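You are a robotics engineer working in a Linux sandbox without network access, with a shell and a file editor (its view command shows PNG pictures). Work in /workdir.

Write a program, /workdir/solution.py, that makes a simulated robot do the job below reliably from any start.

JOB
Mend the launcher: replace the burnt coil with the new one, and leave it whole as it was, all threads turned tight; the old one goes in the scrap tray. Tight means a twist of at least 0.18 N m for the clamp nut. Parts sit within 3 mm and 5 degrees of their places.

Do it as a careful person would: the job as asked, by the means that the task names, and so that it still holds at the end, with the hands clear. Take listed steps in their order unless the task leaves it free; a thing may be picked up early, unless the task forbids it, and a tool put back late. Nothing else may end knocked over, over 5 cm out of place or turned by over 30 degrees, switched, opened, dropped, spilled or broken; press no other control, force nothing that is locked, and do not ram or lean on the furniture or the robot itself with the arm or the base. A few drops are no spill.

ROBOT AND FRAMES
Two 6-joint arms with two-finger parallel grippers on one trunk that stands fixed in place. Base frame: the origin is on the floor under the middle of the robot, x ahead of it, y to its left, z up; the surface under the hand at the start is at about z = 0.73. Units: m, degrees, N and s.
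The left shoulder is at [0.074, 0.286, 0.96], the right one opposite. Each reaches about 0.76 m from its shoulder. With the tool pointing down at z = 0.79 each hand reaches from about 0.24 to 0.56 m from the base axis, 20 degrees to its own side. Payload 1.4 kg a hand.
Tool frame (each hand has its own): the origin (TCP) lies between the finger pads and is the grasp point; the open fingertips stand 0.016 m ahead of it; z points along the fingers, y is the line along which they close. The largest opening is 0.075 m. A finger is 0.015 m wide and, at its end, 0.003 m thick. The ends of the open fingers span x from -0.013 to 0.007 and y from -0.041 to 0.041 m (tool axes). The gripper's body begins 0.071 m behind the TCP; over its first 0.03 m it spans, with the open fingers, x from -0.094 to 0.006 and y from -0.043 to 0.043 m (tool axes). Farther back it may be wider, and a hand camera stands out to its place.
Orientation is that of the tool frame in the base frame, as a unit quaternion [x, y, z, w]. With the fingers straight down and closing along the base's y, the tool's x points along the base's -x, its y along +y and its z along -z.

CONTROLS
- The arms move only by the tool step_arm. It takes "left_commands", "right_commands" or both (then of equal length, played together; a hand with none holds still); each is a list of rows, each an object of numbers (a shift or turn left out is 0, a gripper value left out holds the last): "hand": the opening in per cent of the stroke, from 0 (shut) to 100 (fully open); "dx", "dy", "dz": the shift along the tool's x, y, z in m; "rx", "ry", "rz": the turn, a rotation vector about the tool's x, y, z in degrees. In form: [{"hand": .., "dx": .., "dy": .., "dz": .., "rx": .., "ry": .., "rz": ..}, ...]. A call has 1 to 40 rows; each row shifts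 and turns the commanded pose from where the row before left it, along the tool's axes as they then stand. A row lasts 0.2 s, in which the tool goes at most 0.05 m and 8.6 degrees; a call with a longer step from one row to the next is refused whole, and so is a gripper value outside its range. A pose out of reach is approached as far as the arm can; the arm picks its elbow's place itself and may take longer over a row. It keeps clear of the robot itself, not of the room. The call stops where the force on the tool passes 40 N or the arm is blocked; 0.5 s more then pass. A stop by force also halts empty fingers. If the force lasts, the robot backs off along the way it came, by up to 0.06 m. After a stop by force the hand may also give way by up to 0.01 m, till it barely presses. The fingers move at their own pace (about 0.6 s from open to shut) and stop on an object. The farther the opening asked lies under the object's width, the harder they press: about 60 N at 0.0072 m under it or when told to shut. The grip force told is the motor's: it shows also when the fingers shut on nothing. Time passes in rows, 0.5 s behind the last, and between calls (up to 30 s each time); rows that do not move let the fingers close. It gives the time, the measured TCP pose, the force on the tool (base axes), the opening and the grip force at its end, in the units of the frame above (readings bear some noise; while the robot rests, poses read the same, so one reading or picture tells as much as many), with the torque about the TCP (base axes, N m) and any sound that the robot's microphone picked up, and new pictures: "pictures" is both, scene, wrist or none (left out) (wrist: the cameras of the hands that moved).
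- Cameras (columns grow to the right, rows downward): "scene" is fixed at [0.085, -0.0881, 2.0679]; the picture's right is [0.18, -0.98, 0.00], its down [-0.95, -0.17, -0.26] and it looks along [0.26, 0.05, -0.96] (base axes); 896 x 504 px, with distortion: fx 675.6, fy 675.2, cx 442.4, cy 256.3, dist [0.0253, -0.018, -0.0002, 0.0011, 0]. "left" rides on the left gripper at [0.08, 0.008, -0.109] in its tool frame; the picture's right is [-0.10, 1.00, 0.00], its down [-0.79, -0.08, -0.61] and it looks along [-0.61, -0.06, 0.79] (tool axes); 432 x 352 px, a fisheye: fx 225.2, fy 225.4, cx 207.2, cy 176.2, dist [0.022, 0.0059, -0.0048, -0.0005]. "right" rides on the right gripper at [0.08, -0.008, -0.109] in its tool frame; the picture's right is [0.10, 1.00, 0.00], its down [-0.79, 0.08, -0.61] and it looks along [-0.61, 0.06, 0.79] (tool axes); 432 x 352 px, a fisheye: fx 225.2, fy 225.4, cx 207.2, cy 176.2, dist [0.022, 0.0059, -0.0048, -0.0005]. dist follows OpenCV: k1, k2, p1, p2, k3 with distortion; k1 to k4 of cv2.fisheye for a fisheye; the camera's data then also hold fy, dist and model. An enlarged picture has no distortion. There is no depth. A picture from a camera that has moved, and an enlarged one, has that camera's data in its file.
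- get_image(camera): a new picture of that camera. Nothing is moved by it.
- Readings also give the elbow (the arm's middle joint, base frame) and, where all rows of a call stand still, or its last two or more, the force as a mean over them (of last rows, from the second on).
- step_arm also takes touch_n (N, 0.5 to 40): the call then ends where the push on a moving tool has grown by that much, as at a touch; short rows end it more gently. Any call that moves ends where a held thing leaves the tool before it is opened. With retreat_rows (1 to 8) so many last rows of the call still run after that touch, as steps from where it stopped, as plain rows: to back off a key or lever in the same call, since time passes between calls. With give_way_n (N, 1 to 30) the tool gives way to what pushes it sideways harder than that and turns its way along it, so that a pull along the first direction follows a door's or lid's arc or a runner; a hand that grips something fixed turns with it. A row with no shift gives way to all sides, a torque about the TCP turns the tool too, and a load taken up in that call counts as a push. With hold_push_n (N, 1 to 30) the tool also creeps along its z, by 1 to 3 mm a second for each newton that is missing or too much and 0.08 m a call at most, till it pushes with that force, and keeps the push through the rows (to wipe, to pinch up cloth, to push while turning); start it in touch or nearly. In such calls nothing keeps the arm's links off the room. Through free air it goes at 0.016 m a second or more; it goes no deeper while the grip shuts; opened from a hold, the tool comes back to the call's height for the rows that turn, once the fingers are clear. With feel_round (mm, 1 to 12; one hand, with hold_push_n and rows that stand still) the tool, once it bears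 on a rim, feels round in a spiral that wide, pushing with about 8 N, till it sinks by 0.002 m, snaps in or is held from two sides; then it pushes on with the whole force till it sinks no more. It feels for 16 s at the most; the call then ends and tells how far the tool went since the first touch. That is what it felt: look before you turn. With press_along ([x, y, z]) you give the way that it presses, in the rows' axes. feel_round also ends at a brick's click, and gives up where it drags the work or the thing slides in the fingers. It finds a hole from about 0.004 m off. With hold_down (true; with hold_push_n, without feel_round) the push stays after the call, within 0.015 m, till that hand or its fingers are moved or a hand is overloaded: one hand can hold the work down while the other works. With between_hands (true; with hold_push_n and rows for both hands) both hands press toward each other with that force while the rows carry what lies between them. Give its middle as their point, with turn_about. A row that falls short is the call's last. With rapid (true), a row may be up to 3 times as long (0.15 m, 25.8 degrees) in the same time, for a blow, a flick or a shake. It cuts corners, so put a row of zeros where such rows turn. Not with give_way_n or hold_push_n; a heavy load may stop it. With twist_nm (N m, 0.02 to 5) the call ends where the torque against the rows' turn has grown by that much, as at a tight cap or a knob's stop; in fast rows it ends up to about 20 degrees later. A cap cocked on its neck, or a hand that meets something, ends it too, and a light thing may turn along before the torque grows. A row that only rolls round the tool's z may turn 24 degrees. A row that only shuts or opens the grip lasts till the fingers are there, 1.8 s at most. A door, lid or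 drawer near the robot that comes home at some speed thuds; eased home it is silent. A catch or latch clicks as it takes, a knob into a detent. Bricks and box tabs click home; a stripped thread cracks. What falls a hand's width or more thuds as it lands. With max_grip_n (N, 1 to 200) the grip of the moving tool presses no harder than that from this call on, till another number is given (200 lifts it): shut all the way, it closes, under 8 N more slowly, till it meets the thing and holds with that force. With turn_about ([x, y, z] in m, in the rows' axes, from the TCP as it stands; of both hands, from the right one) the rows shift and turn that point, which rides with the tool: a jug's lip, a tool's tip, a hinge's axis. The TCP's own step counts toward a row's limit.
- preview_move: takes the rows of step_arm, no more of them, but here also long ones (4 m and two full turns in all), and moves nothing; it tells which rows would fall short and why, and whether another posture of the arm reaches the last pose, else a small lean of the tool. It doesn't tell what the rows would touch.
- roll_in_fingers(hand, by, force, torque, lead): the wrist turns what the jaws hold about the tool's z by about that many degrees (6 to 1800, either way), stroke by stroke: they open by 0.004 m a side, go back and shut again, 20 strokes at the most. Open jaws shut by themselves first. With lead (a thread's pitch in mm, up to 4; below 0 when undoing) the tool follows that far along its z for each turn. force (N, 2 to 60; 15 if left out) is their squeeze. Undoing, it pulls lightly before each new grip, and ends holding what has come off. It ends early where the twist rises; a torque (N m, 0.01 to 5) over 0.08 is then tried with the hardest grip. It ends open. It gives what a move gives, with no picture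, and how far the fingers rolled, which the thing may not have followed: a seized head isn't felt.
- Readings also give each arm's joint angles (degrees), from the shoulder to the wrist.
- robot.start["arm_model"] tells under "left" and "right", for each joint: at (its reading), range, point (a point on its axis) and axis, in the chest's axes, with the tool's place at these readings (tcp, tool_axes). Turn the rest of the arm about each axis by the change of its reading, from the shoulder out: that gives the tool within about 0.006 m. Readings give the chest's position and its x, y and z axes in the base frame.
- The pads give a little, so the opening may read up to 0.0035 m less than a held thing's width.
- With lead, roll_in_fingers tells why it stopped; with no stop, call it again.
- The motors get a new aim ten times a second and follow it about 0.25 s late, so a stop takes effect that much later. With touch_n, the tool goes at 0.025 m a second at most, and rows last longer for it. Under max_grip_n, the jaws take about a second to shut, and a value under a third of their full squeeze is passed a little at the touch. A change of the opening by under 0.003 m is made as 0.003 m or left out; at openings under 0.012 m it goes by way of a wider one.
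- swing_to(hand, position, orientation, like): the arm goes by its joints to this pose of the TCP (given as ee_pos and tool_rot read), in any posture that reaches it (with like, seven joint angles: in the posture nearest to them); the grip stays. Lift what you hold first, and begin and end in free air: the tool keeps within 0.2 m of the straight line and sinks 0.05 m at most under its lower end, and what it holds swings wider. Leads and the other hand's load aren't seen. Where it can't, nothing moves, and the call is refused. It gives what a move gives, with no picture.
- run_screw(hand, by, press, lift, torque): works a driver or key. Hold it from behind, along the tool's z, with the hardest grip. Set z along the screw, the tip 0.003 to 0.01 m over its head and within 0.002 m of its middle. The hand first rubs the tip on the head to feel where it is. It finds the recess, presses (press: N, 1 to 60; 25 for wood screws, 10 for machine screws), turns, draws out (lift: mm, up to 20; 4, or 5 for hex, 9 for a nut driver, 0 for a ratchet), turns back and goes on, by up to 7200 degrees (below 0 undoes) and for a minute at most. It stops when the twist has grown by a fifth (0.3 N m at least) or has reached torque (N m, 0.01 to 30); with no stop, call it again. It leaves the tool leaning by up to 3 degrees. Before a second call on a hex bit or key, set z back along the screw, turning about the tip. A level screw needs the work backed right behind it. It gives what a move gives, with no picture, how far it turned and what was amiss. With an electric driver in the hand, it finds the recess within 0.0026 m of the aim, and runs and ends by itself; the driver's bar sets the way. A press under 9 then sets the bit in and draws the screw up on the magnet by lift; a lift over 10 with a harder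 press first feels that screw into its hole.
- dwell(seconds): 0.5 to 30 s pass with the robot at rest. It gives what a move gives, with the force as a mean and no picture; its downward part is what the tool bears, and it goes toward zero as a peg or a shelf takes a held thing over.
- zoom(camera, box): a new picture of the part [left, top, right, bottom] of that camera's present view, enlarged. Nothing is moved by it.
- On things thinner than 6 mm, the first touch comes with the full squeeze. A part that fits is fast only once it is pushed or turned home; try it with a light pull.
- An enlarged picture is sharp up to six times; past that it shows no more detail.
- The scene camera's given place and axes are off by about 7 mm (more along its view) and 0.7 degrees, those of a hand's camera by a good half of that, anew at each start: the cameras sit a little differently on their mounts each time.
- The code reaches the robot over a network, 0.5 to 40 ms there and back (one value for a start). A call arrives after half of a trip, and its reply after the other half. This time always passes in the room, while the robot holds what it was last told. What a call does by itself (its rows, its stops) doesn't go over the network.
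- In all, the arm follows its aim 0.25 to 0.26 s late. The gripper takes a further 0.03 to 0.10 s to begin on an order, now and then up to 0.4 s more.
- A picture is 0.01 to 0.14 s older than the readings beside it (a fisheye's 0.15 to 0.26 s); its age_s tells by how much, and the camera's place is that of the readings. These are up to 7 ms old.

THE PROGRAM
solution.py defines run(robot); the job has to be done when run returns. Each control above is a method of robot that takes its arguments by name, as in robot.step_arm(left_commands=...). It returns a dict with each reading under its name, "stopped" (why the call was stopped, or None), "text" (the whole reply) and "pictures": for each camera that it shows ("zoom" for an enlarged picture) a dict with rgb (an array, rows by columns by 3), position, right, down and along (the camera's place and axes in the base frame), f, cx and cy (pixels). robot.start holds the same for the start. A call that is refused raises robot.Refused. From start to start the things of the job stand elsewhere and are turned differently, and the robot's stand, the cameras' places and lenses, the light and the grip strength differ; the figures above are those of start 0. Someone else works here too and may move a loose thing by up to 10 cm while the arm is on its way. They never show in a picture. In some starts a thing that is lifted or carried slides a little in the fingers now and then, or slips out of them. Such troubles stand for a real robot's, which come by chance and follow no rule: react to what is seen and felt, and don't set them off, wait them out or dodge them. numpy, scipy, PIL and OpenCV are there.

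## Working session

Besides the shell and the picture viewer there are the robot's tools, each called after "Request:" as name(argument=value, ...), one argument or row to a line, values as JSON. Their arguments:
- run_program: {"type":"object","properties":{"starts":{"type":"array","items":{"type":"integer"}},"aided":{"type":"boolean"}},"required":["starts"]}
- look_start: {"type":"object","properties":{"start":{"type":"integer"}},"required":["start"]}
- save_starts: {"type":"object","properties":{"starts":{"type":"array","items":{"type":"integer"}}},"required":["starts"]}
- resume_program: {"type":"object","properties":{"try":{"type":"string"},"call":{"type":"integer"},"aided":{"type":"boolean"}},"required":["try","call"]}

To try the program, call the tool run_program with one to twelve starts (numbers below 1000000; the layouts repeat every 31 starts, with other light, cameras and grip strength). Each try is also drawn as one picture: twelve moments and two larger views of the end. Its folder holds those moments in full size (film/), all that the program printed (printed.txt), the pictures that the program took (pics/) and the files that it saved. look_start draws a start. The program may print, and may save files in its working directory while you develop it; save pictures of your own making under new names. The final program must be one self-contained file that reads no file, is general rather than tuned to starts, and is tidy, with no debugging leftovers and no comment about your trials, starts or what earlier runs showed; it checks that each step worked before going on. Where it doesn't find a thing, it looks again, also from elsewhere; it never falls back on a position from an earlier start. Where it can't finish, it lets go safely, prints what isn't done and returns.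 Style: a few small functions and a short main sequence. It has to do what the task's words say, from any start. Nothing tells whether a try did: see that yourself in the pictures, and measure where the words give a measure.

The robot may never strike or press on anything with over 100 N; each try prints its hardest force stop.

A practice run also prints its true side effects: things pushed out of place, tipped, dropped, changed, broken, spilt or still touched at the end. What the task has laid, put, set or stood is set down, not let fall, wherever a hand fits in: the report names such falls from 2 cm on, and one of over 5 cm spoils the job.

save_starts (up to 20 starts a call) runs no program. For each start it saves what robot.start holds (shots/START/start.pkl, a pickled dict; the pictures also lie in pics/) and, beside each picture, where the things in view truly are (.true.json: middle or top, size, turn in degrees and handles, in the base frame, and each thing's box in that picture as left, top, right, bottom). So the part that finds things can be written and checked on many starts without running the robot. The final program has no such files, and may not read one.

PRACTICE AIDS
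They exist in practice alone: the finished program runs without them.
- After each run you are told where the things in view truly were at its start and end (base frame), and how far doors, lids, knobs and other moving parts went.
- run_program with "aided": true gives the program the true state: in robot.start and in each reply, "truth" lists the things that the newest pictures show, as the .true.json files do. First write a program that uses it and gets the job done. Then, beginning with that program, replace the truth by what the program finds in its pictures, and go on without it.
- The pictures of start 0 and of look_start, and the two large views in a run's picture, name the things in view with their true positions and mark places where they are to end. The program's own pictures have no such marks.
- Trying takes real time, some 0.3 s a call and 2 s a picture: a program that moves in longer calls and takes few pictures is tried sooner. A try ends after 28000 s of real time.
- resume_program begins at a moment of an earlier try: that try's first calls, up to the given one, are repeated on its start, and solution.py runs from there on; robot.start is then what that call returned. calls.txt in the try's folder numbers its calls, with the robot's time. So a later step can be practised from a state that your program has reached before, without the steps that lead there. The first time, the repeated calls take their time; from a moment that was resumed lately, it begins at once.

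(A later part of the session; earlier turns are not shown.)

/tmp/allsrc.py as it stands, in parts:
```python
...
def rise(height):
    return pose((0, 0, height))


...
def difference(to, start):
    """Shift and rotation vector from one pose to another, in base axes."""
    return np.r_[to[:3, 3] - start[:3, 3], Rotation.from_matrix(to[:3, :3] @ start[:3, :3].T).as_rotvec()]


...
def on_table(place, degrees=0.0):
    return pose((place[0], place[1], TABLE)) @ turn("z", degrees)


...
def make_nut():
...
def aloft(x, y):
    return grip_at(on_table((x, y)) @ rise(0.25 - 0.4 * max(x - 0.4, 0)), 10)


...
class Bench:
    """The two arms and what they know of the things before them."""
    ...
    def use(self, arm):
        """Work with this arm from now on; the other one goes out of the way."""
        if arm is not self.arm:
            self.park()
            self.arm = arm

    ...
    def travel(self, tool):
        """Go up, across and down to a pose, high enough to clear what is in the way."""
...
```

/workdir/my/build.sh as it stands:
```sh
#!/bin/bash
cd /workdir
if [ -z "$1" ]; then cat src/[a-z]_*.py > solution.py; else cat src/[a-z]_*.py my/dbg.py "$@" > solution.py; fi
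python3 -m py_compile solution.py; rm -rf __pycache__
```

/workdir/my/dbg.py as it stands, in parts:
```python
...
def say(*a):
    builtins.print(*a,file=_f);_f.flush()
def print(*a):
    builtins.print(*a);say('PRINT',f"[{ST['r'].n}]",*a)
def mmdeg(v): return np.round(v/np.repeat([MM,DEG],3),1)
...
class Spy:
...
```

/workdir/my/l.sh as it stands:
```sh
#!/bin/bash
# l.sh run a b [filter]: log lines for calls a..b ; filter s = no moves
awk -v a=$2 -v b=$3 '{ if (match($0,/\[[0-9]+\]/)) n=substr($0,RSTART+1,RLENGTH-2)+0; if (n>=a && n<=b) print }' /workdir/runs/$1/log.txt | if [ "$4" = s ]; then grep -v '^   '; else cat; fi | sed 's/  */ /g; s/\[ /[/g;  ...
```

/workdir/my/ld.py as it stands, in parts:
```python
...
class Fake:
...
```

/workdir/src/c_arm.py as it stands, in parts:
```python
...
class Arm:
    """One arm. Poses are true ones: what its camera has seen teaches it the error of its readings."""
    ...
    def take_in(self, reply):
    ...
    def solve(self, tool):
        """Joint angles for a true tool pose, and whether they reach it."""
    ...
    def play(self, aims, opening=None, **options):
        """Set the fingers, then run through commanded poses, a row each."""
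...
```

Request:
run_program(
  starts=[0,2,4,5,8,10,15,17,19,24,27,30],
  aided=true,
)

```text
start 0: the program ran to its end; ended at 854 s after 690 calls; force stops 0; side effects: none; picture: runs/016_start0/film.png
truly, at the start (base frame, m): new coil middle [0.36, 0.171, 0.755], turned 72.0 degrees; clamp bridge middle [0.46, -0.17, 0.802], turned -90.0 degrees; clamp nut middle [0.414, -0.17, 0.804], turned -90.0 degrees; clamp nut middle [0.506, -0.17, 0.804], turned -90.0 degrees; burnt coil middle [0.46, -0.17, 0.765], turned -90.0 degrees; scrap tray top [0.486, 0.105, 0.736], turned -106.0 degrees; blue plug middle [0.242, 0.249, 0.738], turned 179.0 degrees; red plug middle [0.285, 0.264, 0.738], turned 179.0 degrees; yellow plug middle [0.201, 0.267, 0.738], turned 1.0 degrees; scrap tray middle [0.486, 0.105, 0.746], turned -106.0 degrees; black bus bar middle [0.44, -0.65, 0.745], turned 89.0 degrees; launcher base middle [0.46, -0.17, 0.768], turned -90.0 degrees; can capacitor middle [0.512, -0.503, 0.767], turned -120.0 degrees; can capacitor middle [0.512, -0.579, 0.767], turned -65.0 degrees; black plug middle [0.33, 0.409, 0.738], turned 1.0 degrees; can capacitor middle [0.598, -0.507, 0.767], turned -50.0 degrees
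truly, at the end (base frame, m): new coil middle [0.46, -0.171, 0.765], turned 89.0 degrees; clamp bridge middle [0.461, -0.171, 0.802], turned -91.0 degrees; clamp nut middle [0.414, -0.17, 0.804], turned -35.0 degrees; clamp nut middle [0.506, -0.171, 0.804], turned -152.0 degrees; burnt coil middle [0.487, 0.107, 0.759], turned -45.0 degrees; scrap tray top [0.486, 0.105, 0.736], turned -106.0 degrees; black plug middle [0.33, 0.409, 0.738], turned 1.0 degrees; red plug middle [0.285, 0.264, 0.738], turned 179.0 degrees; yellow plug middle [0.201, 0.267, 0.738], turned 1.0 degrees; blue plug middle [0.242, 0.249, 0.738], turned 179.0 degrees; can capacitor middle [0.512, -0.503, 0.767], turned -120.0 degrees; black bus bar middle [0.44, -0.65, 0.745], turned 89.0 degrees; can capacitor middle [0.512, -0.579, 0.767], turned -65.0 degrees; launcher base middle [0.46, -0.17, 0.768], turned -91.0 degrees; can capacitor middle [0.598, -0.507, 0.767], turned -50.0 degrees; can capacitor middle [0.597, -0.577, 0.767], turned -102.0 degrees
The launcher is mended.

start 2: the program ran to its end; ended at 799 s after 659 calls; force stops 0; side effects: none; picture: runs/016_start2/film.png
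truly, at the start (base frame, m): new coil middle [0.318, -0.108, 0.755], turned 47.0 degrees; clamp bridge middle [0.46, -0.17, 0.802], turned -90.0 degrees; clamp nut middle [0.414, -0.17, 0.804], turned -90.0 degrees; clamp nut middle [0.506, -0.17, 0.804], turned -90.0 degrees; burnt coil middle [0.46, -0.17, 0.765], turned -90.0 degrees; scrap tray top [0.404, 0.078, 0.736], turned -70.0 degrees; scrap tray middle [0.404, 0.078, 0.746], turned -70.0 degrees; launcher base middle [0.46, -0.17, 0.768], turned -90.0 degrees; blue plug middle [0.242, 0.249, 0.738], turned 179.0 degrees; red plug middle [0.285, 0.264, 0.738], turned 179.0 degrees; yellow plug middle [0.201, 0.267, 0.738], turned 1.0 degrees; can capacitor middle [0.512, -0.503, 0.767], turned -120.0 degrees; can capacitor middle [0.598, -0.507, 0.767], turned -50.0 degrees; can capacitor middle [0.512, -0.579, 0.767], turned -65.0 degrees; black plug middle [0.33, 0.409, 0.738], turned 1.0 degrees; leaflet middle [0.704, -0.146, 0.863], turned -87.0 degrees
truly, at the end (base frame, m): new coil middle [0.457, -0.17, 0.765], turned 89.0 degrees; clamp bridge middle [0.458, -0.17, 0.802], turned -92.0 degrees; clamp nut middle [0.411, -0.169, 0.804], turned -31.0 degrees; clamp nut middle [0.503, -0.172, 0.804], turned -139.0 degrees; burnt coil middle [0.407, 0.079, 0.759], turned -71.0 degrees; scrap tray top [0.404, 0.078, 0.736], turned -70.0 degrees; black plug middle [0.33, 0.409, 0.738], turned 1.0 degrees; red plug middle [0.285, 0.264, 0.738], turned 179.0 degrees; yellow plug middle [0.201, 0.267, 0.738], turned 1.0 degrees; blue plug middle [0.242, 0.249, 0.738], turned 179.0 degrees; can capacitor middle [0.512, -0.503, 0.767], turned -120.0 degrees; black bus bar middle [0.44, -0.65,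 0.745], turned 89.0 degrees; can capacitor middle [0.512, -0.579, 0.767], turned -65.0 degrees; launcher base middle [0.457, -0.17, 0.768], turned -92.0 degrees; can capacitor middle [0.598, -0.507, 0.767], turned -50.0 degrees; scrap tray middle [0.404, 0.078, 0.746], turned -70.0 degrees
The launcher is mended.

start 4: the program ran to its end; ended at 601 s after 516 calls; force stops 2, the hardest at 50 N; side effects: bl base was pushed out of place; picture: runs/016_start4/film.png
truly, at the start (base frame, m): new coil middle [0.423, 0.15, 0.755], turned -139.0 degrees; clamp bridge middle [0.46, -0.02, 0.802], turned -90.0 degrees; clamp nut middle [0.414, -0.02, 0.804], turned -90.0 degrees; clamp nut middle [0.506, -0.02, 0.804], turned -90.0 degrees; burnt coil middle [0.46, -0.02, 0.765], turned -90.0 degrees; scrap tray top [0.281, 0.11, 0.736], turned -142.0 degrees; scrap tray middle [0.281, 0.11, 0.746], turned -142.0 degrees; black bus bar middle [0.44, -0.5, 0.745], turned 89.0 degrees; launcher base middle [0.46, -0.02, 0.768], turned -90.0 degrees; red plug middle [0.285, 0.414, 0.738], turned 179.0 degrees; blue plug middle [0.242, 0.399, 0.738], turned 179.0 degrees; can capacitor middle [0.512, -0.429, 0.767], turned -65.0 degrees; can capacitor middle [0.512, -0.353, 0.767], turned -120.0 degrees; yellow plug middle [0.201, 0.417, 0.738], turned 1.0 degrees; leaflet middle [0.714, 0.084, 0.863], turned -90.0 degrees; can capacitor middle [0.597, -0.427, 0.767], turned -102.0 degrees
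truly, at the end (base frame, m): new coil middle [0.382, 0.181, 0.755], turned 165.0 degrees; clamp bridge middle [0.411, -0.127, 0.802], turned -173.0 degrees; clamp nut middle [0.26, -0.015, 0.741], turned -3.0 degrees; clamp nut middle [0.418, -0.174, 0.809], turned 99.0 degrees; burnt coil middle [0.412, -0.128, 0.765], turned -173.0 degrees; scrap tray top [0.268, 0.116, 0.736], turned -135.0 degrees; blue plug middle [0.242, 0.399, 0.738], turned 179.0 degrees; red plug middle [0.285, 0.414, 0.738], turned 179.0 degrees; yellow plug middle [0.201, 0.417, 0.738], turned 1.0 degrees; black plug middle [0.33, 0.559, 0.738], turned 1.0 degrees; black bus bar middle [0.44, -0.5, 0.745], turned 89.0 degrees; can capacitor middle [0.512, -0.429, 0.767], turned -65.0 degrees; can capacitor middle [0.512, -0.353, 0.767], turned -120.0 degrees; launcher base middle [0.412, -0.128, 0.768], turned -173.0 degrees; scrap tray middle [0.268, 0.116, 0.746], turned -135.0 degrees; can capacitor middle [0.597, -0.427, 0.767], turned -102.0 degrees
Trying again: the fingers have lost the clamp nut.
Trying again: the fingers have lost the clamp nut.
Trying again: the right arm: out of reach.
Trying again: the right arm: stopped in row 9 (right hand): the force on the tool passed its limit at 50 N (the readings are from after the stop).
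Trying again: the right arm: stopped in row 12 (right hand): the force on the tool passed its limit at 42 N (the readings are from after the stop).
Trying again: the place for the clamp nut has changed.
Trying again: the place for the clamp nut has changed.
Trying again: the right arm: stopped in row 1 (right hand): the arm was blocked (hand on something outside).
Stopped: it failed eight times. Not done: take off the far clamp nut; take off the clamp bridge; put the burnt coil in the scrap tray; seat the new coil; put the clamp bridge back; screw on the far clamp nut; screw on the near clamp nut; tighten the near clamp nut; tighten the far clamp nut.

start 5: the program ran to its end; ended at 960 s after 828 calls; force stops 0; side effects: none; picture: runs/016_start5/film.png
truly, at the start (base frame, m): new coil middle [0.407, -0.228, 0.755], turned -103.0 degrees; clamp bridge middle [0.56, -0.22, 0.802], turned -90.0 degrees; clamp nut middle [0.514, -0.22, 0.804], turned -90.0 degrees; clamp nut middle [0.606, -0.22, 0.804], turned -90.0 degrees; burnt coil middle [0.56, -0.22, 0.765], turned -90.0 degrees; scrap tray top [0.513, 0.073, 0.736], turned -123.0 degrees; blue plug middle [0.342, 0.199, 0.738], turned 179.0 degrees; yellow plug middle [0.301, 0.217, 0.738], turned 1.0 degrees; red plug middle [0.385, 0.214, 0.738], turned 179.0 degrees; scrap tray middle [0.513, 0.073, 0.746], turned -123.0 degrees; launcher base middle [0.56, -0.22, 0.768], turned -90.0 degrees; black plug middle [0.43, 0.359, 0.738], turned 1.0 degrees
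truly, at the end (base frame, m): new coil middle [0.56, -0.22, 0.765], turned -90.0 degrees; clamp bridge middle [0.56, -0.221, 0.802], turned -90.0 degrees; clamp nut middle [0.514, -0.22, 0.804], turned -113.0 degrees; clamp nut middle [0.606, -0.22, 0.804], turned -162.0 degrees; burnt coil middle [0.509, 0.068, 0.759], turned -46.0 degrees; scrap tray top [0.513, 0.073, 0.736], turned -123.0 degrees; black plug middle [0.43, 0.359, 0.738], turned 1.0 degrees; yellow plug middle [0.301, 0.217, 0.738], turned 1.0 degrees; blue plug middle [0.342, 0.199, 0.738], turned 179.0 degrees; red plug middle [0.385, 0.214, 0.738], turned 179.0 degrees; launcher base middle [0.56, -0.22, 0.768], turned -90.0 degrees; can capacitor middle [0.612, -0.553, 0.767], turned -120.0 degrees
Trying again: the burnt coil cannot be put down as it lies in the fingers.
The launcher is mended.

start 8: the program ran to its end; ended at 894 s after 775 calls; force stops 0; side effects: none; picture: runs/016_start8/film.png
truly, at the start (base frame, m): new coil middle [0.396, 0.19, 0.755], turned -25.0 degrees; clamp bridge middle [0.51, -0.07, 0.802], turned -90.0 degrees; clamp nut middle [0.464, -0.07, 0.804], turned -90.0 degrees; clamp nut middle [0.556, -0.07, 0.804], turned -90.0 degrees; burnt coil middle [0.51, -0.07, 0.765], turned -90.0 degrees; scrap tray top [0.301, 0.056, 0.736], turned -117.0 degrees; scrap tray middle [0.301, 0.056, 0.746], turned -117.0 degrees; launcher base middle [0.51, -0.07, 0.768], turned -90.0 degrees; blue plug middle [0.292, 0.349, 0.738], turned 179.0 degrees; red plug middle [0.335, 0.364, 0.738], turned 179.0 degrees; yellow plug middle [0.251, 0.367, 0.738], turned 1.0 degrees; can capacitor middle [0.562, -0.403, 0.767], turned -120.0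 degrees
truly, at the end (base frame, m): new coil middle [0.483, -0.073, 0.765], turned -98.0 degrees; clamp bridge middle [0.483, -0.073, 0.802], turned -98.0 degrees; clamp nut middle [0.438, -0.066, 0.804], turned -173.0 degrees; clamp nut middle [0.529, -0.079, 0.804], turned -155.0 degrees; burnt coil middle [0.302, 0.053, 0.759], turned -134.0 degrees; scrap tray top [0.301, 0.056, 0.736], turned -117.0 degrees; yellow plug middle [0.251, 0.367, 0.738], turned 1.0 degrees; blue plug middle [0.292, 0.349, 0.738], turned 179.0 degrees; red plug middle [0.335, 0.364, 0.738], turned 179.0 degrees; black plug middle [0.38, 0.509, 0.738], turned 1.0 degrees; black bus bar middle [0.49, -0.55, 0.745], turned 89.0 degrees; can capacitor middle [0.562, -0.403, 0.767], turned -120.0 degrees; can capacitor middle [0.562, -0.479, 0.767], turned -65.0 degrees; scrap tray middle [0.301, 0.056, 0.746], turned -117.0 degrees
The launcher is mended.

start 10: the program ran to its end; ended at 885 s after 752 calls; force stops 0; side effects: none; picture: runs/016_start10/film.png
truly, at the start (base frame, m): new coil middle [0.306, 0.103, 0.755], turned 115.0 degrees; clamp bridge middle [0.46, -0.07, 0.802], turned -90.0 degrees; clamp nut middle [0.414, -0.07, 0.804], turned -90.0 degrees; clamp nut middle [0.506, -0.07, 0.804], turned -90.0 degrees; burnt coil middle [0.46, -0.07, 0.765], turned -90.0 degrees; scrap tray top [0.471, 0.183, 0.736], turned -88.0 degrees; launcher base middle [0.46, -0.07, 0.768], turned -90.0 degrees; can capacitor middle [0.512, -0.403, 0.767], turned -120.0 degrees; scrap tray middle [0.471, 0.183, 0.746], turned -88.0 degrees; blue plug middle [0.242, 0.349, 0.738], turned 179.0 degrees; can capacitor middle [0.598, -0.407, 0.767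], turned -50.0 degrees; can capacitor middle [0.512, -0.479, 0.767], turned -65.0 degrees; red plug middle [0.285, 0.364, 0.738], turned 179.0 degrees; yellow plug middle [0.201, 0.367, 0.738], turned 1.0 degrees; black bus bar middle [0.44, -0.55, 0.745], turned 89.0 degrees; leaflet middle [0.697, 0.019, 0.863], turned -91.0 degrees
truly, at the end (base frame, m): new coil middle [0.453, -0.069, 0.765], turned 84.0 degrees; clamp bridge middle [0.453, -0.068, 0.802], turned -95.0 degrees; clamp nut middle [0.407, -0.065, 0.804], turned -175.0 degrees; clamp nut middle [0.499, -0.073, 0.804], turned -102.0 degrees; burnt coil middle [0.466, 0.182, 0.759], turned -47.0 degrees; scrap tray top [0.471, 0.183, 0.736], turned -88.0 degrees; red plug middle [0.285, 0.364, 0.738], turned 179.0 degrees; blue plug middle [0.242, 0.349, 0.738], turned 179.0 degrees; yellow plug middle [0.201, 0.367, 0.738], turned 1.0 degrees; black plug middle [0.33, 0.509, 0.738], turned 1.0 degrees; black bus bar middle [0.44, -0.55, 0.745], turned 89.0 degrees; can capacitor middle [0.512, -0.403, 0.767], turned -120.0 degrees; can capacitor middle [0.512, -0.479, 0.767], turned -65.0 degrees; scrap tray middle [0.471, 0.183, 0.746], turned -88.0 degrees; can capacitor middle [0.598, -0.407, 0.767], turned -50.0 degrees
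Trying again: the right arm: out of reach.
Trying again: the new coil is not where it was.
Trying again: the new coil can no longer be gripped as planned.
The launcher is mended.

start 15: the program ran to its end; ended at 415 s after 327 calls; force stops 7, the hardest at 66 N; side effects: bl base was pushed out of place; picture: runs/016_start15/film.png
truly, at the start (base frame, m): new coil middle [0.283, 0.26, 0.754], turned -115.0 degrees; clamp bridge middle [0.51, -0.07, 0.802], turned -90.0 degrees; clamp nut middle [0.464, -0.07, 0.804], turned -90.0 degrees; clamp nut middle [0.556, -0.07, 0.804], turned -90.0 degrees; burnt coil middle [0.51, -0.07, 0.765], turned -90.0 degrees; scrap tray top [0.333, -0.015, 0.736], turned 78.0 degrees; scrap tray middle [0.333, -0.015, 0.746], turned 78.0 degrees; launcher base middle [0.51, -0.07, 0.768], turned -90.0 degrees; blue plug middle [0.292, 0.349, 0.738], turned 179.0 degrees; red plug middle [0.335, 0.364, 0.738], turned 179.0 degrees; yellow plug middle [0.251, 0.367, 0.738], turned 1.0 degrees; can capacitor middle [0.562, -0.403, 0.767], turned -120.0 degrees
truly, at the end (base frame, m): new coil middle [0.283, 0.26, 0.754], turned -115.0 degrees; clamp bridge middle [0.379, -0.226, 0.802], turned -173.0 degrees; clamp nut middle [0.325, -0.09, 0.741], turned -123.0 degrees; clamp nut middle [0.384, -0.272, 0.809], turned 164.0 degrees; burnt coil middle [0.378, -0.226, 0.765], turned -173.0 degrees; scrap tray top [0.328, -0.012, 0.736], turned 74.0 degrees; yellow plug middle [0.251, 0.367, 0.738], turned 1.0 degrees; blue plug middle [0.292, 0.349, 0.738], turned 179.0 degrees; red plug middle [0.335, 0.364, 0.738], turned 179.0 degrees; black plug middle [0.38, 0.509, 0.738], turned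 1.0 degrees; launcher base middle [0.378, -0.226, 0.768], turned -173.0 degrees; black bus bar middle [0.49, -0.55, 0.745], turned 89.0 degrees; can capacitor middle [0.562, -0.403, 0.767], turned -120.0 degrees; can capacitor middle [0.562, -0.479, 0.767], turned -65.0 degrees; can capacitor middle [0.648, -0.407, 0.767], turned -50.0 degrees; can capacitor middle [0.647, -0.477, 0.767], turned -102.0 degrees
Trying again: the right arm: stopped in row 15 (right hand): the force on the tool passed its limit at 40 N (the readings are from after the stop).
Trying again: the right arm: stopped in row 5 (right hand): the force on the tool passed its limit at 66 N (the readings are from after the stop).
Trying again: the right arm: stopped in row 4 (right hand): the force on the tool passed its limit at 40 N (the readings are from after the stop).
Trying again: the right arm: stopped in row 4 (right hand): the force on the tool passed its limit at 40 N (the readings are from after the stop).
Trying again: the right arm: stopped in row 5 (right hand): the force on the tool passed its limit at 46 N (the readings are from after the stop).
Trying again: the right arm: stopped in row 6 (right hand): the force on the tool passed its limit at 46 N (the readings are from after the stop).
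Trying again: the right arm: stopped in row 5 (right hand): the force on the tool passed its limit at 44 N (the readings are from after the stop).
Trying again: the place for the clamp nut has changed.
Stopped: it failed eight times. Not done: take off the far clamp nut; take off the clamp bridge; put the burnt coil in the scrap tray; seat the new coil; put the clamp bridge back; screw on the far clamp nut; screw on the near clamp nut; tighten the near clamp nut; tighten the far clamp nut.

start 17: the program ran to its end; ended at 819 s after 697 calls; force stops 0; side effects: none; picture: runs/016_start17/film.png
truly, at the start (base frame, m): new coil middle [0.274, -0.075, 0.755], turned 40.0 degrees; clamp bridge middle [0.46, -0.22, 0.802], turned -90.0 degrees; clamp nut middle [0.414, -0.22, 0.804], turned -90.0 degrees; clamp nut middle [0.506, -0.22, 0.804], turned -90.0 degrees; burnt coil middle [0.46, -0.22, 0.765], turned -90.0 degrees; scrap tray top [0.423, 0.02, 0.736], turned -162.0 degrees; scrap tray middle [0.423, 0.02, 0.746], turned -162.0 degrees; launcher base middle [0.46, -0.22, 0.768], turned -90.0 degrees; blue plug middle [0.242, 0.199, 0.738], turned 179.0 degrees; red plug middle [0.285, 0.214, 0.738], turned 179.0 degrees; yellow plug middle [0.201, 0.217, 0.738], turned 1.0 degrees; can capacitor middle [0.512, -0.553, 0.767], turned -120.0 degrees; can capacitor middle [0.512, -0.629, 0.767], turned -65.0 degrees; can capacitor middle [0.598, -0.557, 0.767], turned -50.0 degrees; black bus bar middle [0.44, -0.7, 0.745], turned 89.0 degrees; black plug middle [0.33, 0.359, 0.738], turned 1.0 degrees
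truly, at the end (base frame, m): new coil middle [0.461, -0.219, 0.765], turned -90.0 degrees; clamp bridge middle [0.46, -0.219, 0.802], turned -90.0 degrees; clamp nut middle [0.414, -0.219, 0.804], turned -92.0 degrees; clamp nut middle [0.506, -0.22, 0.804], turned -105.0 degrees; burnt coil middle [0.426, 0.022, 0.759], turned -69.0 degrees; scrap tray top [0.423, 0.021, 0.736], turned -162.0 degrees; black plug middle [0.33, 0.359, 0.738], turned 1.0 degrees; red plug middle [0.285, 0.214, 0.738], turned 179.0 degrees; yellow plug middle [0.201, 0.217, 0.738], turned 1.0 degrees; blue plug middle [0.242, 0.199, 0.738], turned 179.0 degrees; can capacitor middle [0.512, -0.553, 0.767], turned -120.0 degrees; launcher base middle [0.46, -0.22, 0.768], turned -90.0 degrees; can capacitor middle [0.512, -0.629, 0.767], turned -65.0 degrees; black bus bar middle [0.44, -0.7, 0.745], turned 89.0 degrees; can capacitor middle [0.598, -0.557, 0.767], turned -50.0 degrees; can capacitor middle [0.597, -0.627, 0.767], turned -102.0 degrees
The launcher is mended.

start 19: the program ran to its end; ended at 825 s after 687 calls; force stops 0; side effects: none; picture: runs/016_start19/film.png
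truly, at the start (base frame, m): new coil middle [0.46, 0.243, 0.755], turned -37.0 degrees; clamp bridge middle [0.46, -0.07, 0.802], turned -90.0 degrees; clamp nut middle [0.414, -0.07, 0.804], turned -90.0 degrees; clamp nut middle [0.506, -0.07, 0.804], turned -90.0 degrees; burnt coil middle [0.46, -0.07, 0.765], turned -90.0 degrees; scrap tray top [0.413, 0.141, 0.736], turned 179.0 degrees; scrap tray middle [0.413, 0.141, 0.746], turned 179.0 degrees; launcher base middle [0.46, -0.07, 0.768], turned -90.0 degrees; blue plug middle [0.242, 0.349, 0.738], turned 179.0 degrees; red plug middle [0.285, 0.364, 0.738], turned 179.0 degrees; yellow plug middle [0.201, 0.367, 0.738], turned 1.0 degrees; can capacitor middle [0.512, -0.403, 0.767], turned -120.0 degrees; black plug middle [0.33, 0.509, 0.738], turned 1.0 degrees; can capacitor middle [0.598, -0.407, 0.767], turned -50.0 degrees; can capacitor middle [0.512, -0.479, 0.767], turned -65.0 degrees
truly, at the end (base frame, m): new coil middle [0.46, -0.07, 0.765], turned -90.0 degrees; clamp bridge middle [0.46, -0.07, 0.802], turned -90.0 degrees; clamp nut middle [0.414, -0.07, 0.804], turned -169.0 degrees; clamp nut middle [0.506, -0.07, 0.804], turned -93.0 degrees; burnt coil middle [0.414, 0.143, 0.759], turned -41.0 degrees; scrap tray top [0.413, 0.141, 0.736], turned 179.0 degrees; yellow plug middle [0.201, 0.367, 0.738], turned 1.0 degrees; blue plug middle [0.242, 0.349, 0.738], turned 179.0 degrees; red plug middle [0.285, 0.364, 0.738], turned 179.0 degrees; black plug middle [0.33, 0.509, 0.738], turned 1.0 degrees; black bus bar middle [0.44, -0.55, 0.745], turned 89.0 degrees; can capacitor middle [0.512, -0.403, 0.767], turned -120.0 degrees; can capacitor middle [0.512, -0.479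, 0.767], turned -65.0 degrees; can capacitor middle [0.598, -0.407, 0.767], turned -50.0 degrees; can capacitor middle [0.597, -0.477, 0.767], turned -102.0 degrees; scrap tray middle [0.413, 0.141, 0.746], turned 179.0 degrees
The launcher is mended.

start 24: the program ran to its end; ended at 1013 s after 890 calls; force stops 0; side effects: none; picture: runs/016_start24/film.png
truly, at the start (base frame, m): new coil middle [0.236, 0.132, 0.755], turned 72.0 degrees; clamp bridge middle [0.46, -0.02, 0.802], turned -90.0 degrees; clamp nut middle [0.414, -0.02, 0.804], turned -90.0 degrees; clamp nut middle [0.506, -0.02, 0.804], turned -90.0 degrees; burnt coil middle [0.46, -0.02, 0.765], turned -90.0 degrees; scrap tray top [0.483, 0.183, 0.736], turned 110.0 degrees; scrap tray middle [0.483, 0.183, 0.746], turned 110.0 degrees; black bus bar middle [0.44, -0.5, 0.745], turned 89.0 degrees; launcher base middle [0.46, -0.02, 0.768], turned -90.0 degrees; can capacitor middle [0.512, -0.429, 0.767], turned -65.0 degrees; can capacitor middle [0.512, -0.353, 0.767], turned -120.0 degrees; blue plug middle [0.242, 0.399, 0.738], turned 179.0 degrees; red plug middle [0.285, 0.414, 0.738], turned 179.0 degrees; yellow plug middle [0.201, 0.417, 0.738], turned 1.0 degrees; can capacitor middle [0.597, -0.427, 0.767], turned -102.0 degrees; can capacitor middle [0.598, -0.357, 0.767], turned -50.0 degrees
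truly, at the end (base frame, m): new coil middle [0.46, -0.02, 0.765], turned -90.0 degrees; clamp bridge middle [0.459, -0.022, 0.802], turned -90.0 degrees; clamp nut middle [0.414, -0.021, 0.804], turned -44.0 degrees; clamp nut middle [0.506, -0.021, 0.804], turned -133.0 degrees; burnt coil middle [0.485, 0.184, 0.759], turned -47.0 degrees; scrap tray top [0.483, 0.184, 0.736], turned 110.0 degrees; red plug middle [0.285, 0.414, 0.738], turned 179.0 degrees; blue plug middle [0.242, 0.399, 0.738], turned 179.0 degrees; yellow plug middle [0.201, 0.417, 0.738], turned 1.0 degrees; black plug middle [0.33, 0.559, 0.738], turned 1.0 degrees; black bus bar middle [0.44, -0.5, 0.745], turned 89.0 degrees; can capacitor middle [0.512, -0.429, 0.767], turned -65.0 degrees; can capacitor middle [0.512, -0.353, 0.767], turned -120.0 degrees; scrap tray middle [0.483, 0.184, 0.746], turned 110.0 degrees; can capacitor middle [0.597, -0.427, 0.767], turned -102.0 degrees; can capacitor middle [0.598, -0.357, 0.767], turned -50.0 degrees
Trying again: the new coil did not go down into its place.
Trying again: the new coil did not go down into its place.
Trying again: the new coil did not go down into its place.
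Trying again: there is no way to take the clamp bridge where it belongs.
The launcher is mended.

start 27: the program ran to its end; ended at 893 s after 746 calls; force stops 0; side effects: none; picture: runs/016_start27/film.png
truly, at the start (base frame, m): new coil middle [0.302, 0.234, 0.755], turned 145.0 degrees; clamp bridge middle [0.51, -0.07, 0.802], turned -90.0 degrees; clamp nut middle [0.464, -0.07, 0.804], turned -90.0 degrees; clamp nut middle [0.556, -0.07, 0.804], turned -90.0 degrees; burnt coil middle [0.51, -0.07, 0.765], turned -90.0 degrees; scrap tray top [0.467, 0.194, 0.736], turned 112.0 degrees; scrap tray middle [0.467, 0.194, 0.746], turned 112.0 degrees; blue plug middle [0.292, 0.349, 0.738], turned 179.0 degrees; red plug middle [0.335, 0.364, 0.738], turned 179.0 degrees; yellow plug middle [0.251, 0.367, 0.738], turned 1.0 degrees; launcher base middle [0.51, -0.07, 0.768], turned -90.0 degrees
truly, at the end (base frame, m): new coil middle [0.503, -0.074, 0.765], turned 90.0 degrees; clamp bridge middle [0.504, -0.074, 0.802], turned -90.0 degrees; clamp nut middle [0.457, -0.074, 0.804], turned -162.0 degrees; clamp nut middle [0.549, -0.073, 0.804], turned -155.0 degrees; burnt coil middle [0.47, 0.196, 0.759], turned -45.0 degrees; scrap tray top [0.467, 0.194, 0.736], turned 112.0 degrees; yellow plug middle [0.251, 0.367, 0.738], turned 1.0 degrees; blue plug middle [0.292, 0.349, 0.738], turned 179.0 degrees; red plug middle [0.335, 0.364, 0.738], turned 179.0 degrees; black plug middle [0.38, 0.509, 0.738], turned 1.0 degrees; black bus bar middle [0.49, -0.55, 0.745], turned 89.0 degrees; can capacitor middle [0.562, -0.403, 0.767], turned -120.0 degrees; can capacitor middle [0.562, -0.479, 0.767], turned -65.0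 degrees; scrap tray middle [0.467, 0.194, 0.746], turned 112.0 degrees
The launcher is mended.

start 30: the program ran to its end; ended at 477 s after 402 calls; force stops 0; side effects: none; picture: runs/016_start30/film.png
truly, at the start (base frame, m): new coil middle [0.327, -0.14, 0.755], turned 171.0 degrees; clamp bridge middle [0.46, -0.12, 0.802], turned -90.0 degrees; clamp nut middle [0.414, -0.12, 0.804], turned -90.0 degrees; clamp nut middle [0.506, -0.12, 0.804], turned -90.0 degrees; burnt coil middle [0.46, -0.12, 0.765], turned -90.0 degrees; scrap tray top [0.266, 0.011, 0.736], turned -71.0 degrees; scrap tray middle [0.266, 0.011, 0.746], turned -71.0 degrees; launcher base middle [0.46, -0.12, 0.768], turned -90.0 degrees; blue plug middle [0.242, 0.299, 0.738], turned 179.0 degrees; red plug middle [0.285, 0.314, 0.738], turned 179.0 degrees; can capacitor middle [0.512, -0.453, 0.767], turned -120.0 degrees; yellow plug middle [0.201, 0.317, 0.738], turned 1.0 degrees; can capacitor middle [0.512, -0.529, 0.767], turned -65.0 degrees; can capacitor middle [0.598, -0.457, 0.767], turned -50.0 degrees; black bus bar middle [0.44, -0.6, 0.745], turned 89.0 degrees
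truly, at the end (base frame, m): new coil middle [0.327, -0.14, 0.755], turned 171.0 degrees; clamp bridge middle [0.412, -0.333, 0.745], turned -89.0 degrees; clamp nut middle [0.341, -0.214, 0.741], turned -76.0 degrees; clamp nut middle [0.342, -0.276, 0.741], turned -18.0 degrees; burnt coil middle [0.294, -0.338, 0.755], turned -89.0 degrees; scrap tray top [0.266, 0.013, 0.736], turned -71.0 degrees; black plug middle [0.33, 0.459, 0.738], turned 1.0 degrees; red plug middle [0.285, 0.314, 0.738], turned 179.0 degrees; yellow plug middle [0.201, 0.317, 0.738], turned 1.0 degrees; blue plug middle [0.242, 0.299, 0.738], turned 179.0 degrees; can capacitor middle [0.512, -0.453, 0.767], turned -120.0 degrees; black bus bar middle [0.44, -0.6, 0.745], turned 89.0 degrees; can capacitor middle [0.512, -0.529, 0.767], turned -65.0 degrees; can capacitor middle [0.598, -0.457, 0.767], turned -50.0 degrees; can capacitor middle [0.597, -0.527, 0.767], turned -102.0 degrees; launcher base middle [0.46, -0.12, 0.768], turned -90.0 degrees
Trying again: the place for the burnt coil has changed.
Trying again: the burnt coil did not go down into its place.
Trying again: the burnt coil did not go down into its place.
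Trying again: the burnt coil did not go down into its place.
Trying again: the burnt coil did not go down into its place.
Trying again: the burnt coil did not go down into its place.
Trying again: the burnt coil did not go down into its place.
Trying again: the burnt coil did not go down into its place.
Stopped: it failed eight times. Not done: put the burnt coil in the scrap tray; seat the new coil; put the clamp bridge back; screw on the far clamp nut; screw on the near clamp nut; tighten the near clamp nut; tighten the far clamp nut.
```

```bash
cd /workdir
n=$(grep -m1 PRINT runs/016_start15/log.txt | grep -o '\[[0-9]*\]' | tr -d '[]'); echo $n; W=150 my/l.sh 016_start15 $((n-22)) $((n+1)) | sed 's/ t=[0-9]*//; s/ g=.*//'
```

```text
277
 [255] r n=6 p=[553.2 -92.6 88.1] h=-32 lag=[-2.5 -4.7 -1.9 -0.2 0.9 0.4] f=[3.3 3.2 -0.6] m=[0.03 0.03 0.05] w=40.2
 [256] r n=1 p=[556.4 -88.2 92.7] h=-32 lag=[-0.4 -4.3 1.3 0. 0.4 0.2] f=[2.9 0.6 0.8] m=[-0.01 -0.01 0.] w=40.2
 [257] r n=1 p=[555. -87.1 90.9] h=-32 lag=[-0.5 -4. 1.6 0.1 0.3 0.1] f=[-1.8 -0.6 0.] m=[-0.02 0.03 -0.01] w=40.2
raised[257] clamp nut [557.9 -89.2 77.9] h=-4 tilt=0.0
 see[259] launcher 0.82
 see[260] clamp nut 0.87
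 -> raised 5.03
 [261] r n=6 p=[548.1 -97.6 80.7] h=73 lag=[-8.4 -5.9 -8.3 -1.3 2.2 0.1] f=[-8.9 -2.3 -5.] m=[0. -0.14 -0.04] w=26.2
 [262] r n=6 p=[555.8 -91.5 93.] h=-32 lag=[-0. -3.5 2.8 0.2 0.1 0.2] f=[4.4 1.1 -0.6] m=[-0.02 0.02 0.03] w=40.2
 [263] r n=1 p=[555.5 -88.3 91.] h=-32 lag=[0.6 -3.5 3.1 0.3 0.1 0.3] f=[-2.2 -1.4 0.2] m=[0. 0.01 0.04] w=40.2
 [264] r n=1 p=[553.4 -88. 87.8] h=-32 lag=[-0.8 -4.1 0.7 0.1 0.4 0.4] f=[-4.1 -2.6 -0.4] m=[-0.02 0.07 0.05] w=40.2
 [265] r n=1 p=[555.4 -86.3 90.6] h=-32 lag=[0.3 -3. 1.8 0.3 0.2 0.3] f=[-1.5 -0.5 0.8] m=[0.02 0.01 0.05] w=40.2
 [266] r n=6 p=[547.6 -99. 79.4] h=73 lag=[-8.8 -7.3 -9.9 -1.5 2.5 -0.3] f=[-0.2 1.4 -1.9] m=[-0.05 0.03 -0.04] w=26.5
 [267] r n=6 p=[553.4 -91.7 90.8] h=-32 lag=[-2.3 -3.8 0.5 0. 0.8 0.1] f=[-2.2 -0.9 0.3] m=[0. 0.02 0.] w=40.5
 [268] r n=1 p=[556. -87.3 93.] h=-32 lag=[-0.6 -2.7 3. 0.2 0.5 0.3] f=[-0.4 0.1 1.5] m=[0.02 0.02 0.01] w=40.5
 [269] r n=1 p=[554. -87.9 87.1] h=-32 lag=[-1.7 -3.4 -0.9 0.2 0.7 0.5] f=[-2.3 -2.3 -0.3] m=[0. 0.04 0.03] w=40.5
 [270] r n=1 p=[555.7 -86.1 91.1] h=-32 lag=[-0.5 -2.2 0.7 0.4 0.4 0.5] f=[-0.9 -0.7 0.7] m=[0.02 -0.01 0.03] w=40.5
 [271] r n=1 p=[554.5 -87.8 89.9] h=-32 lag=[-0.8 -3.1 0.2 0.3 0.3 0.3] f=[1.4 0.7 0.2] m=[0.05 0.04 0.05] w=40.5
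 [272] r n=6 p=[548.6 -98.4 80.6] h=73 lag=[-7.8 -6.5 -9. -1.3 2. -0.3] f=[-3.9 0.6 -3.8] m=[-0.05 -0.05 -0.09] w=26.2
 [273] r n=1 p=[559. -95.2 93.3] h=73 lag=[2.6 -2.7 1.3 -0. -0.5 -0.4] f=[8.9 3. 1.1] m=[-0.04 0.25 0.] w=26.2
 [274] r n=1 p=[557.3 -102.3 96.8] h=73 lag=[-1.6 -7.1 -11.2 -1.4 0.6 0.5] f=[4.8 2.1 -13.7] m=[0. -0.28 0.01] w=26.5
 see[276] clamp nut 0.87
bring[276] [390. -201. 9.] h=-0 tilt=0.0
 [277] r n=15 p=[371.1 -221.9 83.8] h=2 lag=[-13.1 -20. 31.9 -4.1 2.8 0.3] f=[-1.6 -1.7 -3.] m=[0.26 0.08 -0.02] w=26.5
PRINT [277] Trying again: the right arm: stopped in row 15 (right hand): the force on the tool passed its limit at 40 N (the readings are from after t
back_off[277]
 [278] r n=3 p=[371.2 -221.9 83.7] h=2 lag=[0.1 0. -0.1 0. -0. -0.1] f=[-1.1 -1.8 -3.1] m=[0.18 0.03 0.] w=26.5
```

```bash
cd /workdir; for s in 15 4 8 10 24 27 5 2; do echo "== $s"; python3 - $s <<'E'
import re,sys,numpy as np
L=open(f'/workdir/runs/016_start{sys.argv[1]}/log.txt').read().split('\n');out=[];cur=''
for l in L:
    if l.startswith('persist'): cur=l.split()[1]
    m=re.match(r'\s+\[(\d+)\] (.) t=\d+ n=(\d+) p=\[(.*?)\] h=(\S+) lag=\[(.*?)\] f=\[(.*?)\].* w=(\S+)',l)
    if m:
        lag=np.array(m[6].split(),float)
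        if np.linalg.norm(lag[:3])>8.5: out.append(f"{cur} [{m[1]}] n={m[3]} p={np.array(m[4].split(),float).round()} h={m[5]} lag={lag[:3]} w={m[8]}")
print(len(out));print('\n'.join(out[:2]+out[len(out)//2:len(out)//2+1]))
E
done; cd my; python3 - <<'E'
from ld import *
a=Arm(Fake(15),'right')
for h in (-32,-10,10,25,45,60,73):
    t=on_table((.556,-.089),h)@rise(.077)@make_nut().holds[0].tool
    print(h,np.degrees(a.solve(t)[0]).round())
E
```

```text
== 15
47
take_off [151] n=6 p=[548. -96.  73.] h=73 lag=[ -8.5  -4.7 -10.5] w=26.2
take_off [154] n=6 p=[548. -97.  74.] h=73 lag=[ -8.5  -4.9 -10.5] w=26.2
take_off [279] n=4 p=[ 358. -227.  100.] h=2 lag=[-13.3  -5.6  -8. ] w=26.5
== 4
79
take_off [166] n=7 p=[504. -47.  69.] h=91 lag=[ -5.2 -10.2 -14.9] w=26.4
take_off [167] n=6 p=[494. -40.  80.] h=-25 lag=[-11.2  -8.9  -3.2] w=42.2
take_off [340] n=3 p=[546. -34.  78.] h=53 lag=[-5.5 -3.  -7.3] w=26.4
== 8
66
install [334] n=17 p=[496. -67.  95.] h=0 lag=[-8.7 -1.7  1.6] w=43.6
install [338] n=3 p=[496. -68.  79.] h=0 lag=[-8.3 -1.8  1.8] w=43.6
run_down [617] n=1 p=[460. -66.  92.] h=14 lag=[-5.9  0.8  7.2] w=26.0
== 10
24
scrap [276] n=12 p=[452. 186.  94.] h=44 lag=[ 1.4 -2.3 21.6] w=43.8
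scrap [278] n=3 p=[448. 182. 106.] h=44 lag=[ -2.3  -2.5 -11.1] w=43.8
run_down [541] n=1 p=[504. -62.  87.] h=104 lag=[3.6 4.1 7. ] w=40.3
== 24
56
take_off [258] n=1 p=[504. -28. 106.] h=103 lag=[ 0.1 -6.2 -5.9] w=26.0
scrap [336] n=4 p=[449. -18.  68.] h=1 lag=[-2.3 -5.6 -6.5] w=43.8
install [459] n=1 p=[449. -19.  84.] h=1 lag=[ -0.8 -11.5  -0.4] w=43.8
== 27
13
scrap [282] n=5 p=[497. -68.  70.] h=-1 lag=[-6.  -3.2 -5.2] w=43.7
scrap [283] n=15 p=[460. 193.  72.] h=45 lag=[-6.2 -5.5 -3.7] w=43.7
scrap [291] n=1 p=[464. 197.  54.] h=44 lag=[-6.2 -6.5 -5.5] w=43.7
== 5
16
scrap [319] n=3 p=[499.  74.  83.] h=20 lag=[ -4.3  -2.3 -21.7] w=43.6
scrap [338] n=1 p=[505.  69.  53.] h=44 lag=[4.3 3.  7.7] w=43.6
scrap [345] n=1 p=[504.  69.  53.] h=44 lag=[5.2 3.8 6.8] w=43.6
== 2
0

-32 [ 26.  61.  48.  57. 111.  56.]
-10 [ 25.  55.  60.  44. 104.  33.]
10 [24. 53. 65. 38. 96. 13.]
25 [23. 52. 66. 37. 89. -2.]
45 [ 22.  54.  63.  40.  80. -21.]
60 [ 21.  56.  59.  46.  74. -37.]
73 [ 20.  59.  52.  53.  70. -50.]
```

```bash
cd /workdir; cat > my/exp7.py <<'E'
def run(robot):
    ST['r']=r=Spy(robot);b=Bench(r);b.use(b.arms['right']);a=b.arm
    def T(h,x=.556,y=-.089,z=.12): return on_table((x,y),h)@rise(z)@make_nut().holds[0].tool
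    def rep(tag):
        q=a.solve(a.aim)[0]
        say('R',tag,mmdeg(difference(a.read,a.aim)),'dq',np.degrees(a.joints-q).round(1),'q',np.degrees(q).round(),a.force,f"t={r.reply['t']:.1f}",[l for l in r.reply['text'].split('\n') if not l.startswith(('t:','left_','right_','chest','stopped'))])
    b.travel(aloft(.42,-.2));b.travel(T(20));rep('start')
    for step,kw in ((18,dict(rapid=True)),(8,dict(rapid=True)),(8,{}),(4,{})):
        for h0,h1 in ((20,-32),(-32,73),(73,20)):
            hs=np.linspace(h0,h1,int(abs(h1-h0)/step)+2)[1:]
            a.play([T(h) for h in hs],**kw);rep(f'{step} {kw} ->{h1}')
            a.play([a.aim]);rep('   zero')
    for h in (35,50,60,70,80,90):
        a.play([T(h)],rapid=True);rep(f'single {h}')
    a.take_in(r.dwell(seconds=2));rep('dwell');a.play([a.aim]);rep('   zero')
E
my/build.sh my/exp7.py
```

```text
(no output)
```

Request:
run_program(
  starts=[15],
  aided=true,
)

```text
start 15: the program ran to its end; ended at 57 s after 35 calls; force stops 0; side effects: none; picture: runs/017_start15/film.png
truly, at the start (base frame, m): new coil middle [0.283, 0.26, 0.754], turned -115.0 degrees; clamp bridge middle [0.51, -0.07, 0.802], turned -90.0 degrees; clamp nut middle [0.464, -0.07, 0.804], turned -90.0 degrees; clamp nut middle [0.556, -0.07, 0.804], turned -90.0 degrees; burnt coil middle [0.51, -0.07, 0.765], turned -90.0 degrees; scrap tray top [0.333, -0.015, 0.736], turned 78.0 degrees; scrap tray middle [0.333, -0.015, 0.746], turned 78.0 degrees; launcher base middle [0.51, -0.07, 0.768], turned -90.0 degrees; blue plug middle [0.292, 0.349, 0.738], turned 179.0 degrees; red plug middle [0.335, 0.364, 0.738], turned 179.0 degrees; yellow plug middle [0.251, 0.367, 0.738], turned 1.0 degrees;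 can capacitor middle [0.562, -0.403, 0.767], turned -120.0 degrees
truly, at the end (base frame, m): new coil middle [0.283, 0.26, 0.754], turned -115.0 degrees; clamp bridge middle [0.51, -0.07, 0.802], turned -90.0 degrees; clamp nut middle [0.464, -0.07, 0.804], turned -90.0 degrees; clamp nut middle [0.556, -0.07, 0.804], turned -90.0 degrees; burnt coil middle [0.51, -0.07, 0.765], turned -90.0 degrees; scrap tray top [0.333, -0.015, 0.736], turned 78.0 degrees; launcher base middle [0.51, -0.07, 0.768], turned -90.0 degrees; yellow plug middle [0.251, 0.367, 0.738], turned 1.0 degrees; scrap tray middle [0.333, -0.015, 0.746], turned 78.0 degrees; blue plug middle [0.292, 0.349, 0.738], turned 179.0 degrees; red plug middle [0.335, 0.364, 0.738], turned 179.0 degrees; leaflet middle [0.79, 0.048, 0.863], turned -101.0 degrees; black plug middle [0.38, 0.509, 0.738], turned 1.0 degrees; can capacitor middle [0.562, -0.403, 0.767], turned -120.0 degrees; can capacitor middle [0.648, -0.407, 0.767], turned -50.0 degrees; can capacitor middle [0.562, -0.479, 0.767], turned -65.0 degrees
```

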